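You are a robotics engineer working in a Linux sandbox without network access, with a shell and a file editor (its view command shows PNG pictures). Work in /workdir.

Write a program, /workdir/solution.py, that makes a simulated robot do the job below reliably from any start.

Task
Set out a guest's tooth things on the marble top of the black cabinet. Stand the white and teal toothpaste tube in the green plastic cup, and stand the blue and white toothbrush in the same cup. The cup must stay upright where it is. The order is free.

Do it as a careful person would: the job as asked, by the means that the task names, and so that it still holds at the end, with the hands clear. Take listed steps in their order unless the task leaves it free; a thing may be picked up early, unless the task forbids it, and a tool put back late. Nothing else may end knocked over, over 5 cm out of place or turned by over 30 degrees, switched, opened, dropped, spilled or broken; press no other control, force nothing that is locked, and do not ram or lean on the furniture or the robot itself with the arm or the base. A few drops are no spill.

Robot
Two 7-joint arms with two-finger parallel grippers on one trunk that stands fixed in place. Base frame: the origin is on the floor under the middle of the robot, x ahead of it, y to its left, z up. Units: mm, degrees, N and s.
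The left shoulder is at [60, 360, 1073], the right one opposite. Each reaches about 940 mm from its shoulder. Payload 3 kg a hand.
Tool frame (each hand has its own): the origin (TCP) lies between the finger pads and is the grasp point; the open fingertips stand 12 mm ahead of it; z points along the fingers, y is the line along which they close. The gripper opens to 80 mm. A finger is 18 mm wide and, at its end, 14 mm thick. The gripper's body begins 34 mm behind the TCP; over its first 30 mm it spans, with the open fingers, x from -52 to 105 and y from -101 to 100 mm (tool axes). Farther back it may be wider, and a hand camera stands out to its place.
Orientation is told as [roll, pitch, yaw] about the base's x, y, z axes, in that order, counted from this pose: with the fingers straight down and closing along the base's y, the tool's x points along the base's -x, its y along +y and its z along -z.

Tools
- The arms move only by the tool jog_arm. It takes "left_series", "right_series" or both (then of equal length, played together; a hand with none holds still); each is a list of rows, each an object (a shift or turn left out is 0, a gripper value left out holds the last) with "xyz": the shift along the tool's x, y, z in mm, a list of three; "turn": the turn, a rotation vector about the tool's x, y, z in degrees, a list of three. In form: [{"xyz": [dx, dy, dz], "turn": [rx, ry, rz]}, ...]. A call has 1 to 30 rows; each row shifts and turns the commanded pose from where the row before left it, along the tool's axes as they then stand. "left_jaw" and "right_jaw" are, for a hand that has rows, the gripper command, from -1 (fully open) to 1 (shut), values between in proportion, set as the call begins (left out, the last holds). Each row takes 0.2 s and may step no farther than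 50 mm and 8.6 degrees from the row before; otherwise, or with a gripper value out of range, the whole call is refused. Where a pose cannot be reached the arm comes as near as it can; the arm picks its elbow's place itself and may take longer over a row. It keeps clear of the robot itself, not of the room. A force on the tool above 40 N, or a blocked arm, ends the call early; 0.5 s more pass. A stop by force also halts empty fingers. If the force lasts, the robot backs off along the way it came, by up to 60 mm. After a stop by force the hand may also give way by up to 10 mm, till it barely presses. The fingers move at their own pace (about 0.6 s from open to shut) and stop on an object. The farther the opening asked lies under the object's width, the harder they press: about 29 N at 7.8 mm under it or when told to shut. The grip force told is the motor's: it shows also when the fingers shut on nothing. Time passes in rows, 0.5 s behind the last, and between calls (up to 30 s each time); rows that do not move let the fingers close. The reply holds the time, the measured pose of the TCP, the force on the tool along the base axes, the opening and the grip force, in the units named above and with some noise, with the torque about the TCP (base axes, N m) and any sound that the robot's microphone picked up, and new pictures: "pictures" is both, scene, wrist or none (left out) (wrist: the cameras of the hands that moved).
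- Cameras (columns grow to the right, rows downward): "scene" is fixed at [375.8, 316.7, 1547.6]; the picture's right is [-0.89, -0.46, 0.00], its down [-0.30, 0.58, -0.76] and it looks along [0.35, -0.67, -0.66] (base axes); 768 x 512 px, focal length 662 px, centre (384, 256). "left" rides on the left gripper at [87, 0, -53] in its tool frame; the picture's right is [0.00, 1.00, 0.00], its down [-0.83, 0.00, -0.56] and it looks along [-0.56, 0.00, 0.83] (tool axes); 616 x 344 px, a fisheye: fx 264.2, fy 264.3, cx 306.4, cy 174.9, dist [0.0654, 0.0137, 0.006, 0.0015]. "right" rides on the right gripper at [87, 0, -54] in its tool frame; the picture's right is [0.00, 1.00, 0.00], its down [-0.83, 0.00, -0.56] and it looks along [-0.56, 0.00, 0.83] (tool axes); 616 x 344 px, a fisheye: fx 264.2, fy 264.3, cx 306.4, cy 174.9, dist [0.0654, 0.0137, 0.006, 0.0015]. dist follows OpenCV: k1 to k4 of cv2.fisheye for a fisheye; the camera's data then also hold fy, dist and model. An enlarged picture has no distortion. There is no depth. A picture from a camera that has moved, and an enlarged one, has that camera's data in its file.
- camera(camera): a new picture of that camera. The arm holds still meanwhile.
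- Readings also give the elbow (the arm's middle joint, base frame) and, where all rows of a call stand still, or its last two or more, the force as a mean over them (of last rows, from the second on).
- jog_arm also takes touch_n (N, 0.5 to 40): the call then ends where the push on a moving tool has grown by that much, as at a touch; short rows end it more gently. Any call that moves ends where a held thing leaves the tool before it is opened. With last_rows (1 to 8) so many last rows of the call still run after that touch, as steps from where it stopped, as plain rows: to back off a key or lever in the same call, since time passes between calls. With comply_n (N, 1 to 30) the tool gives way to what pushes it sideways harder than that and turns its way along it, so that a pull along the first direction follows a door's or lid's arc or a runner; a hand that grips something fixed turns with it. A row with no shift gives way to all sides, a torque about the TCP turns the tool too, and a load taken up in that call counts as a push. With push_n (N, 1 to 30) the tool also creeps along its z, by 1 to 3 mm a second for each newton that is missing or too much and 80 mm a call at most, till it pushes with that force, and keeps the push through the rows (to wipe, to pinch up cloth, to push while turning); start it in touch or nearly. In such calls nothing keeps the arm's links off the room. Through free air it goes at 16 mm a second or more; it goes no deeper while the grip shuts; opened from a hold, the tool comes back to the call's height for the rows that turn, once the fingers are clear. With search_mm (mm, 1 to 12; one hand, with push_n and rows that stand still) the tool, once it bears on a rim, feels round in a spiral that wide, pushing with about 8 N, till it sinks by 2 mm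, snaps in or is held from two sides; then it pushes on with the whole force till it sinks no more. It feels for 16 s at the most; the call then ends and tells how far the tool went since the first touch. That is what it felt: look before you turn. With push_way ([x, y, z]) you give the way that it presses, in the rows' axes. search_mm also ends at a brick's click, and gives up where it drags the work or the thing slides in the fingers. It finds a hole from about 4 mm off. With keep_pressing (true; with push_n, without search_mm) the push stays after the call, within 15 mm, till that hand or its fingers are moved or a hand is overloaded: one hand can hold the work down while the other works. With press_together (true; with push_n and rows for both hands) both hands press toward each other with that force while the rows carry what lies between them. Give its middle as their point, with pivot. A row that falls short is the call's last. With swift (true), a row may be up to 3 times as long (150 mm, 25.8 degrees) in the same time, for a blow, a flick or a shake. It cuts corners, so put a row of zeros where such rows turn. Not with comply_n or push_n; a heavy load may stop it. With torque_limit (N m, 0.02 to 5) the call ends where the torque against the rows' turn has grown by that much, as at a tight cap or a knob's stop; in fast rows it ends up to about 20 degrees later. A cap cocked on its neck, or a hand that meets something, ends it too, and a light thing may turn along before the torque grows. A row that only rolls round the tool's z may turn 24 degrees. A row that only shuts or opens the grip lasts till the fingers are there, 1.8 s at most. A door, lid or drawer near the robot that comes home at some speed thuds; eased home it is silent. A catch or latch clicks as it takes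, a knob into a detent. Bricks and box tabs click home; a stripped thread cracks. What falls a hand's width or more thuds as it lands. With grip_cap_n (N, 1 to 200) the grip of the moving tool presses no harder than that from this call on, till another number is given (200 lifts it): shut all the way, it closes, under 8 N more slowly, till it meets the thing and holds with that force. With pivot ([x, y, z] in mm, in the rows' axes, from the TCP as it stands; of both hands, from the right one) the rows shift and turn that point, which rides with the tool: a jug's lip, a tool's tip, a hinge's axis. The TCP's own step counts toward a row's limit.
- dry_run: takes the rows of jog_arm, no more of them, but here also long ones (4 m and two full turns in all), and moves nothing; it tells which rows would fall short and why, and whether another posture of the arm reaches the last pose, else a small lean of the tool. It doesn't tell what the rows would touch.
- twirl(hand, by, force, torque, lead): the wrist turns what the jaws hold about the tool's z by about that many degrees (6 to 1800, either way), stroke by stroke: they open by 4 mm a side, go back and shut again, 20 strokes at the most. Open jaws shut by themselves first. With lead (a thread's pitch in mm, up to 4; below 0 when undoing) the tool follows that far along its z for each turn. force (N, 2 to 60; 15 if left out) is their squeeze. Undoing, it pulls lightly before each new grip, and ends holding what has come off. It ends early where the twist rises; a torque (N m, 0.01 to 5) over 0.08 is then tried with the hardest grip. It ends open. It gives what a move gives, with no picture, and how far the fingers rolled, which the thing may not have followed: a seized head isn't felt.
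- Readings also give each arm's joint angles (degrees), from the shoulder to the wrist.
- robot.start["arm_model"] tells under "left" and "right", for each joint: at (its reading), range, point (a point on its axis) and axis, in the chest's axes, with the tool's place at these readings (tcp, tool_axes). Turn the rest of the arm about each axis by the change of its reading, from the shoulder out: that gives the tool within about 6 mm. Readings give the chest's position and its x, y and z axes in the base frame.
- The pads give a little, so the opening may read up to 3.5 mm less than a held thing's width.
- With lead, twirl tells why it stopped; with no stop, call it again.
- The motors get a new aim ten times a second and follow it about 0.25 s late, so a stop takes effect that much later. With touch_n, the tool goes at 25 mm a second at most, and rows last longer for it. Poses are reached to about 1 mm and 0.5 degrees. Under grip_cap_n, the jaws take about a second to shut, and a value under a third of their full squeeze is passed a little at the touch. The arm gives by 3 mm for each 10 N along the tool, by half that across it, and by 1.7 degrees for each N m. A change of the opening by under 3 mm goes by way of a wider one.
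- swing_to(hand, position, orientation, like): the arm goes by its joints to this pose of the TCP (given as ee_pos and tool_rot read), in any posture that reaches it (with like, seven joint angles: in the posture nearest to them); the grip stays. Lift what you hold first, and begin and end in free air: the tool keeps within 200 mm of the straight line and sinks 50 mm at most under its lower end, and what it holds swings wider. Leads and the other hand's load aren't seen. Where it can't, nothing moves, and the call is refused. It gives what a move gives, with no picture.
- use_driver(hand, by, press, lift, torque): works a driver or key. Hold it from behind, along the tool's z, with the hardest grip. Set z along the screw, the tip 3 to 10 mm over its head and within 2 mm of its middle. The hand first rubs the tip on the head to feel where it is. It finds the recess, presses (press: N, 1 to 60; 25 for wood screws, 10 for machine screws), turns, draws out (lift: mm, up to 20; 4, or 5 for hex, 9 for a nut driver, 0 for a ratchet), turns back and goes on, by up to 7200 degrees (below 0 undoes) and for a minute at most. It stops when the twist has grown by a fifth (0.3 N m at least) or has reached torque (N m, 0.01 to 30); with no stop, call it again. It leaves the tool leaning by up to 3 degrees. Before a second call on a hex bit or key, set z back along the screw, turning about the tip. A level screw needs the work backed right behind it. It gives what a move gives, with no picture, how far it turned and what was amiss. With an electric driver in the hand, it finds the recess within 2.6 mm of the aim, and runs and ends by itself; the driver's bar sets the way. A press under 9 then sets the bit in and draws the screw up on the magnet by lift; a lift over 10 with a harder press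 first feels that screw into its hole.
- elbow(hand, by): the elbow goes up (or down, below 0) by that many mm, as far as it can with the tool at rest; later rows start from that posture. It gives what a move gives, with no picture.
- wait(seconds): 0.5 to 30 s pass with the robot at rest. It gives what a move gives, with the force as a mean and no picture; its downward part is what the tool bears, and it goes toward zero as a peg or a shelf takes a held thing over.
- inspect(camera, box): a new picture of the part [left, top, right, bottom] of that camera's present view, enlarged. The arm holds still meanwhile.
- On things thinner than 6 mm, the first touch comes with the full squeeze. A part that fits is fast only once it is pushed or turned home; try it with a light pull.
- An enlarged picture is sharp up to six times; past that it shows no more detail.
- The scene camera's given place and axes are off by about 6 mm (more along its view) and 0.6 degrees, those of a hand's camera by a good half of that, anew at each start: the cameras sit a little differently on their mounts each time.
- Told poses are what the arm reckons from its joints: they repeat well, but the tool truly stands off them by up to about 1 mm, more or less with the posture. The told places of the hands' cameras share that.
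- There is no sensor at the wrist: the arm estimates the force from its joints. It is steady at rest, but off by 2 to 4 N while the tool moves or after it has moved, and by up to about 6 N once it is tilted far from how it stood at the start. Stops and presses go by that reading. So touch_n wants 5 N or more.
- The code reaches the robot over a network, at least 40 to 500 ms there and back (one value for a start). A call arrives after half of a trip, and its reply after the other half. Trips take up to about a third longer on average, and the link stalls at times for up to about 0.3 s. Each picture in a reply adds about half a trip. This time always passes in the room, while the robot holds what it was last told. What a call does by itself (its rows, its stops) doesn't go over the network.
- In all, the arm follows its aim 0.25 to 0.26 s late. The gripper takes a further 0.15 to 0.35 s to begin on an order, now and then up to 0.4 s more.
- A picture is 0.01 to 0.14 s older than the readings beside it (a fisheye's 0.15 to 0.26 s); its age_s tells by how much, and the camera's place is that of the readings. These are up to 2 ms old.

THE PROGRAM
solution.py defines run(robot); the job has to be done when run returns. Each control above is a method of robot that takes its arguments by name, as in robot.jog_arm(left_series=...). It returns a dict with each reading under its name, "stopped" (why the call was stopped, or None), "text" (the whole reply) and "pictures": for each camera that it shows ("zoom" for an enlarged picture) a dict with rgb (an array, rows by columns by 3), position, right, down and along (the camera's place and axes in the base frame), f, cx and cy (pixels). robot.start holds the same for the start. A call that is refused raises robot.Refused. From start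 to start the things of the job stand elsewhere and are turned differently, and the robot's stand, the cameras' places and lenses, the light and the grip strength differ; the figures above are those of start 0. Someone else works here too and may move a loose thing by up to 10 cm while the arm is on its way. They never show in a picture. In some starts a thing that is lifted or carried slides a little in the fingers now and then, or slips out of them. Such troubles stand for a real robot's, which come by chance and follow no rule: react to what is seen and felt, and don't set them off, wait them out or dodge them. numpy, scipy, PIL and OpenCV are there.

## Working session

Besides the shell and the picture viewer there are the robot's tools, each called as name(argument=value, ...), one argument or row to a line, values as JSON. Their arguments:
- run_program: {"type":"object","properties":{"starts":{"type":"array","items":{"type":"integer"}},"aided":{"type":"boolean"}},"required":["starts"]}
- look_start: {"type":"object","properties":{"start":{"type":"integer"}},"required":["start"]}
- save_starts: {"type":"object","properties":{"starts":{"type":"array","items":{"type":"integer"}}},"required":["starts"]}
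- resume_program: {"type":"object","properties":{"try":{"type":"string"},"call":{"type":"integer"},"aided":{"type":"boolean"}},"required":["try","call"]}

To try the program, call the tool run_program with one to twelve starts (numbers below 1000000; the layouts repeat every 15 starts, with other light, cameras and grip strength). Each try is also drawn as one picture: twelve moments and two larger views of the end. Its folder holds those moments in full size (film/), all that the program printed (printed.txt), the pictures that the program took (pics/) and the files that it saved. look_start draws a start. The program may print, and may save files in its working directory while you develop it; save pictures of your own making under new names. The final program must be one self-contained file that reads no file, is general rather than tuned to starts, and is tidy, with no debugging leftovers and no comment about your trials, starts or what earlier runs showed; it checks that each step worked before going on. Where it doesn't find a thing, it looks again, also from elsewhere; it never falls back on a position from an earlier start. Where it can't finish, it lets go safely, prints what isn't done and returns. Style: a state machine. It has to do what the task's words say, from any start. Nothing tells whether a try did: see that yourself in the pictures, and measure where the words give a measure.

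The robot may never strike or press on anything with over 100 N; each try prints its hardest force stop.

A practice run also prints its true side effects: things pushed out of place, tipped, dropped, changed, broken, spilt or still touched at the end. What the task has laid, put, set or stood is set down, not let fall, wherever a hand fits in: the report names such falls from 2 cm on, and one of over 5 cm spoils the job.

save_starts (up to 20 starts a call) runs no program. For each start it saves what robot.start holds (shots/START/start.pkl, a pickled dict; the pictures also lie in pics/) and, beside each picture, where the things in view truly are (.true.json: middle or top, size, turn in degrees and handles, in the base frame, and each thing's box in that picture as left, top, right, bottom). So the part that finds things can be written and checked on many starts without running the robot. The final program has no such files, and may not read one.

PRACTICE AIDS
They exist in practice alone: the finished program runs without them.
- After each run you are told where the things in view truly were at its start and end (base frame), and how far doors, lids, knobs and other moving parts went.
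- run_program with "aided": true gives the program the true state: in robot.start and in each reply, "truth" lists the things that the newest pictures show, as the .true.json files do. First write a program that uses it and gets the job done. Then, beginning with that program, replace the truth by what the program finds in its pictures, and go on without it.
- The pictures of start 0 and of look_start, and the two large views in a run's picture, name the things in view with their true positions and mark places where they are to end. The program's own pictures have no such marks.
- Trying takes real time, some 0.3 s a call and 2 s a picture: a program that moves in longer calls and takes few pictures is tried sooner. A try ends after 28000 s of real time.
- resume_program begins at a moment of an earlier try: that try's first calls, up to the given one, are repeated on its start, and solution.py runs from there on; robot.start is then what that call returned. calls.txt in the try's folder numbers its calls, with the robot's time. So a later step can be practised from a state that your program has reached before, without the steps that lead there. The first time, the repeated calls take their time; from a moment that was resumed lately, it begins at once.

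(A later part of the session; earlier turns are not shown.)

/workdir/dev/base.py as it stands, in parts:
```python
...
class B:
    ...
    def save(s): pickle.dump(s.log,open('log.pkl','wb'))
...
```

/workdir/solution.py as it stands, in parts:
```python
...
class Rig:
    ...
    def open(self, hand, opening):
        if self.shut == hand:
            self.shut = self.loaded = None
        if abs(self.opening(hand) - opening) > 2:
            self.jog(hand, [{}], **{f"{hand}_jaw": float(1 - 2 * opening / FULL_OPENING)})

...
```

View /workdir/dev/v.png

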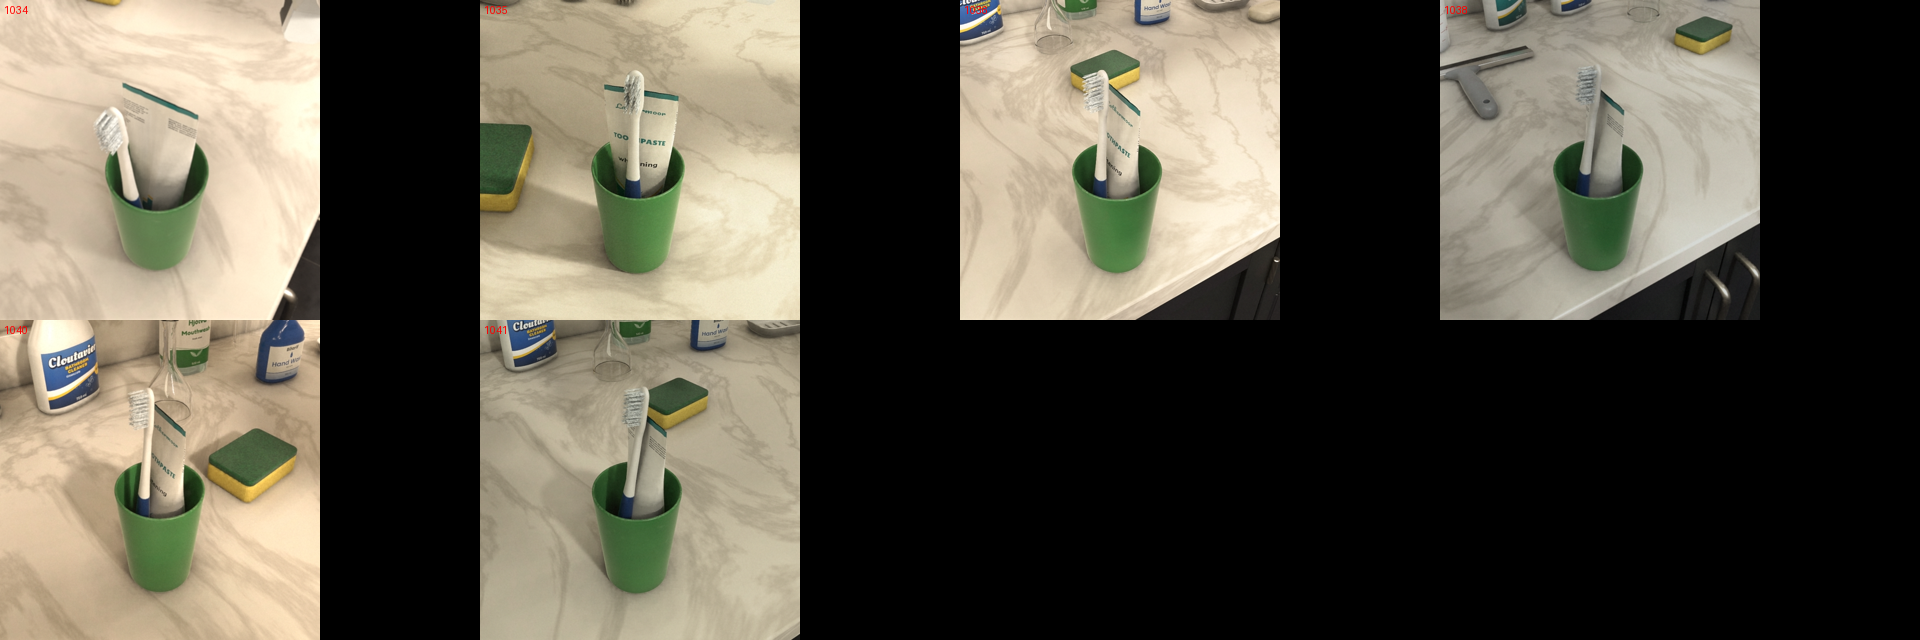

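View /workdir/runs/021_start1038/film.png

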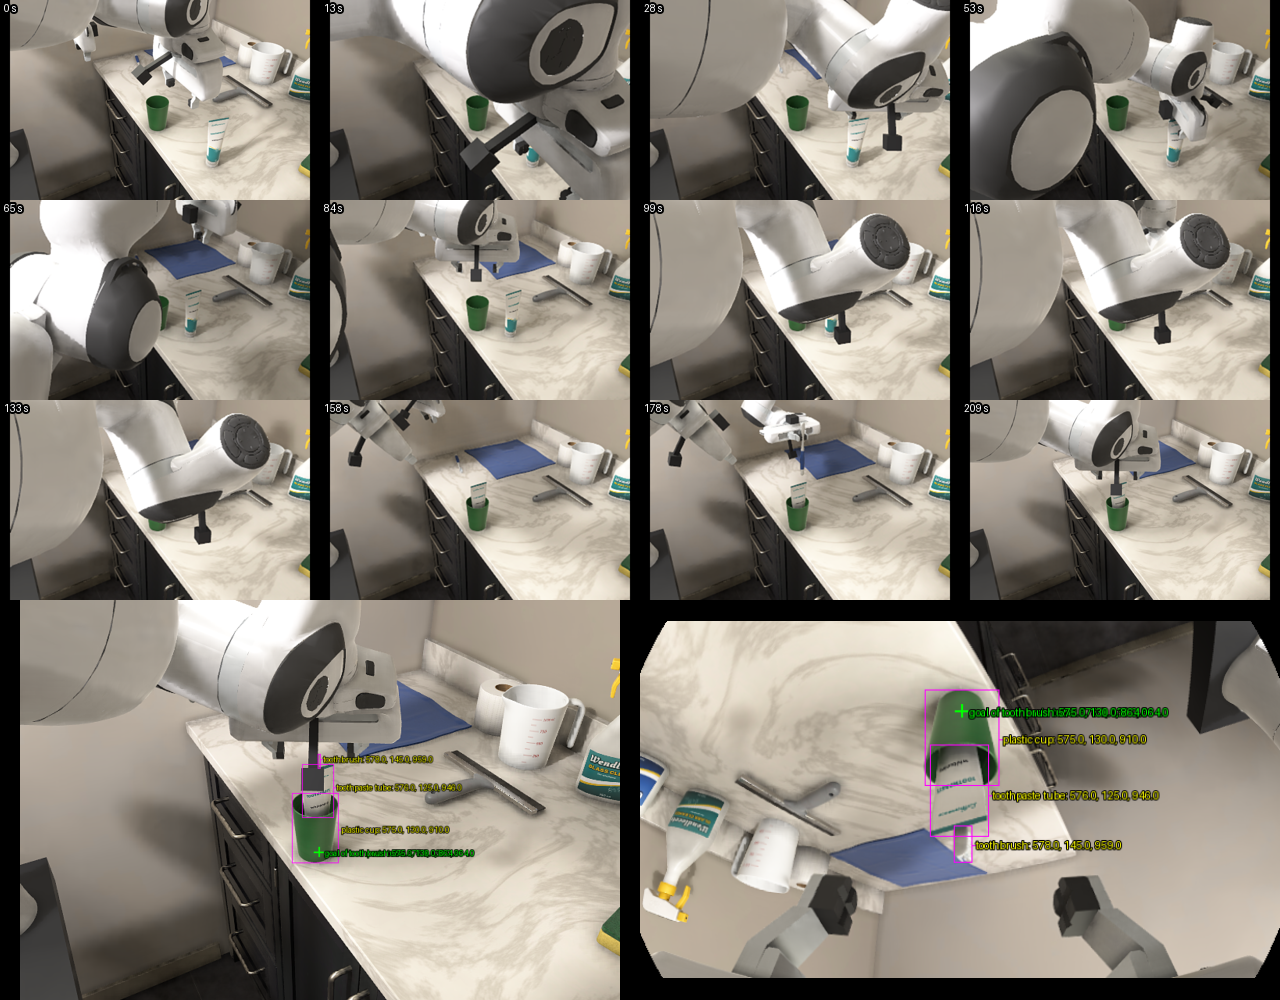

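```bash
cd /workdir && cmp solution.py runs/021_start1041/solution.py && echo "solution.py is the file that was run"; python3 - <<'E'
from PIL import Image
ds=['019_start1025','019_start1026','021_start1034','021_start1036','021_start1041']
m=Image.new('RGB',(1984,1440))
for i,d in enumerate(ds):
    m.paste(Image.open(f'runs/{d}/film.png').convert('RGB').crop((0,0,1240,600)).resize((980,474)),((i%2)*992,(i//2)*480))
m.save('dev/v.png')
E
```

```text
solution.py is the file that was run
```

View /workdir/dev/v.png

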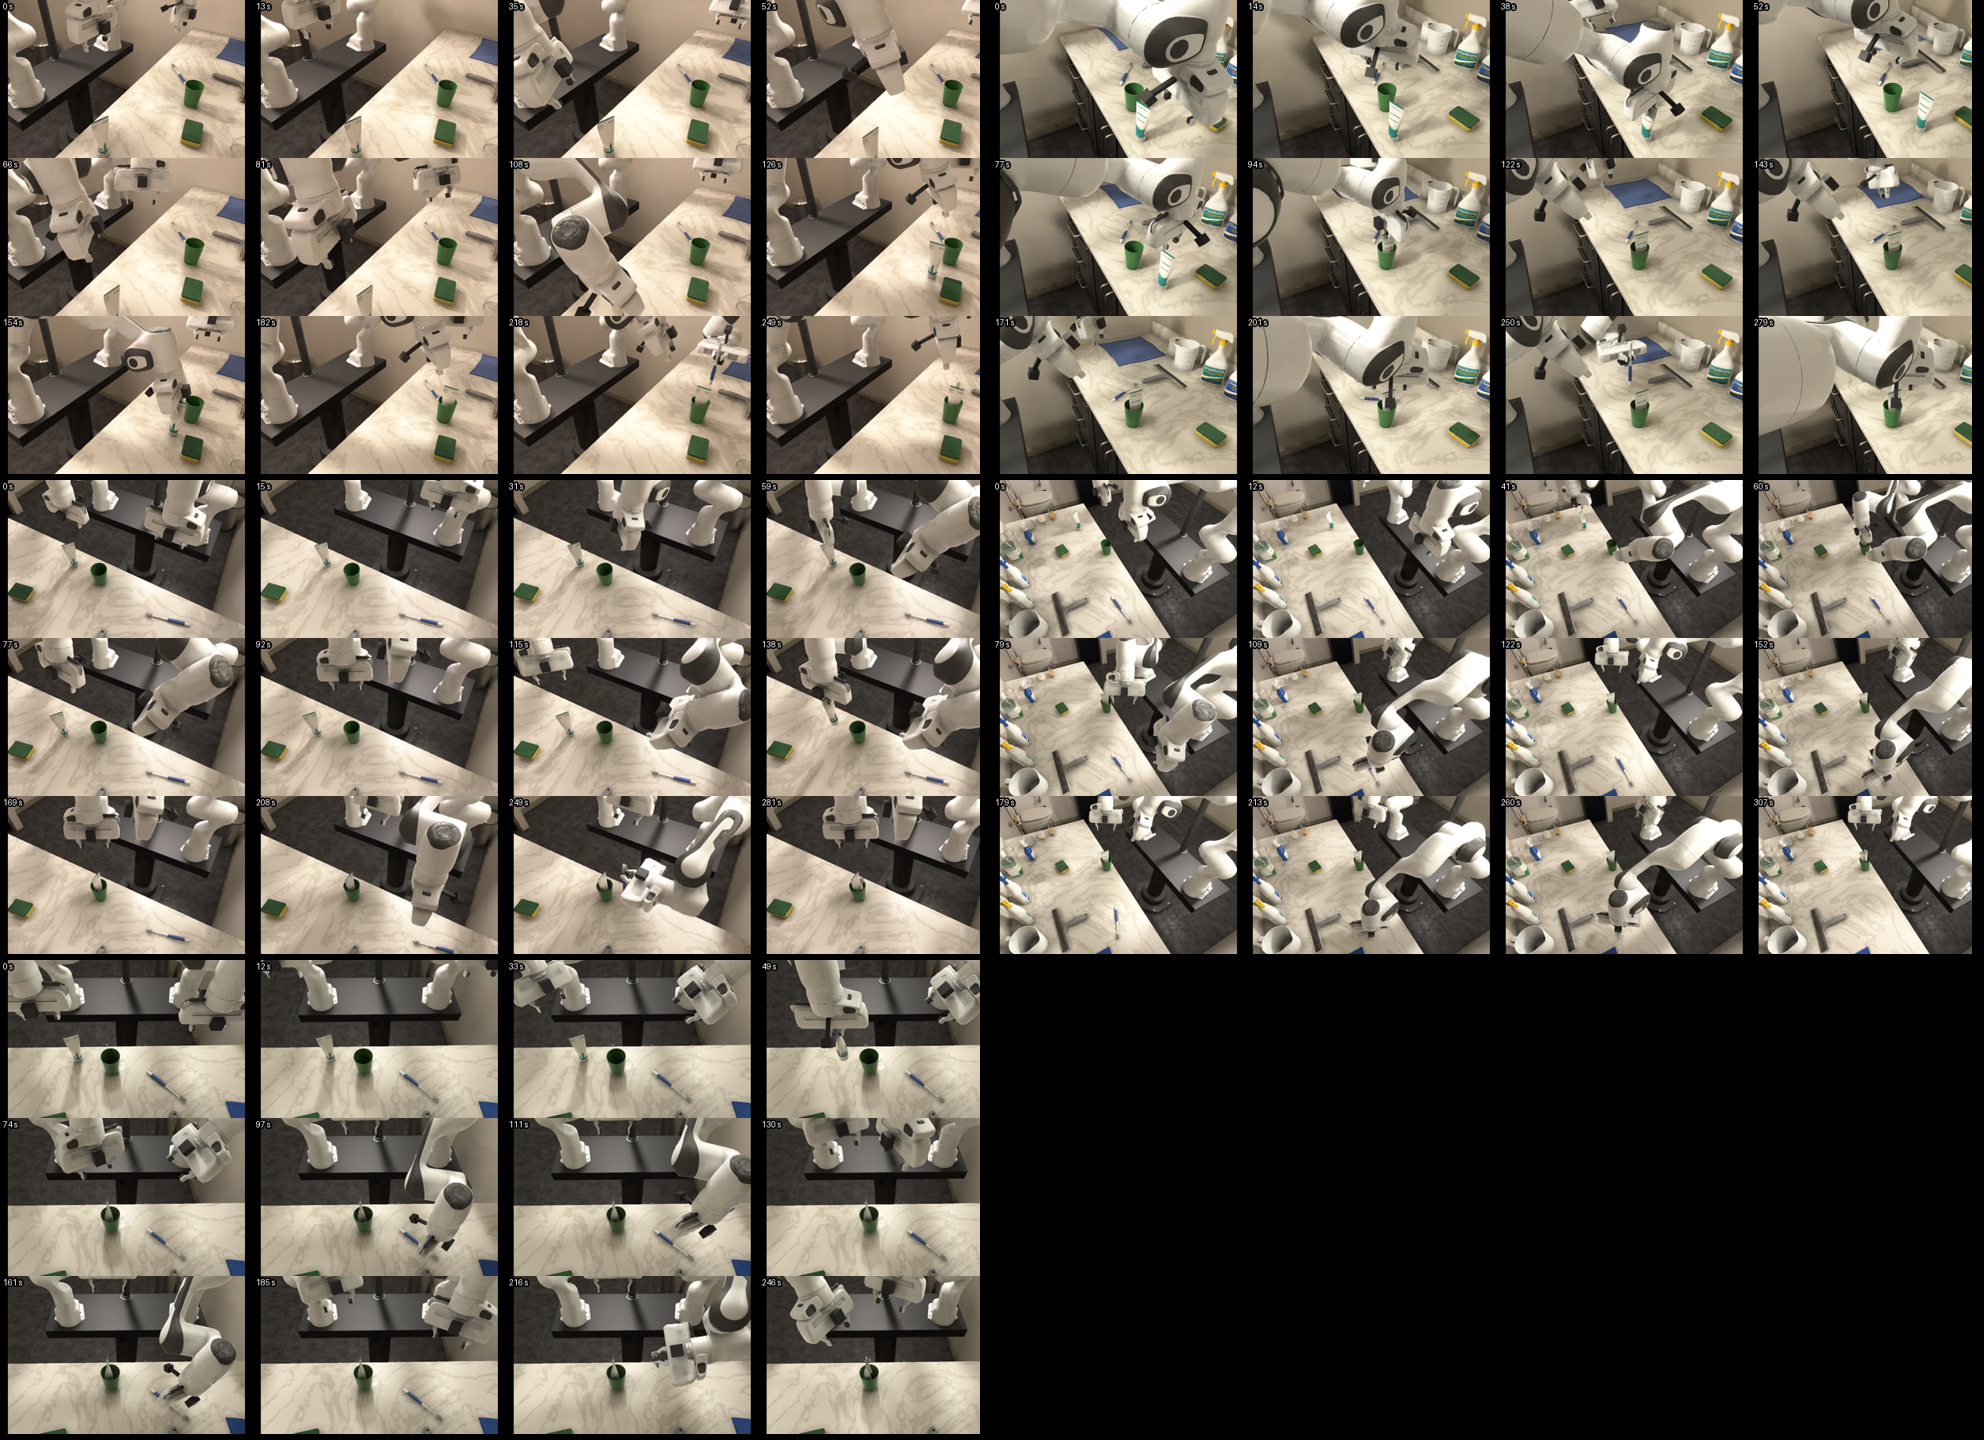

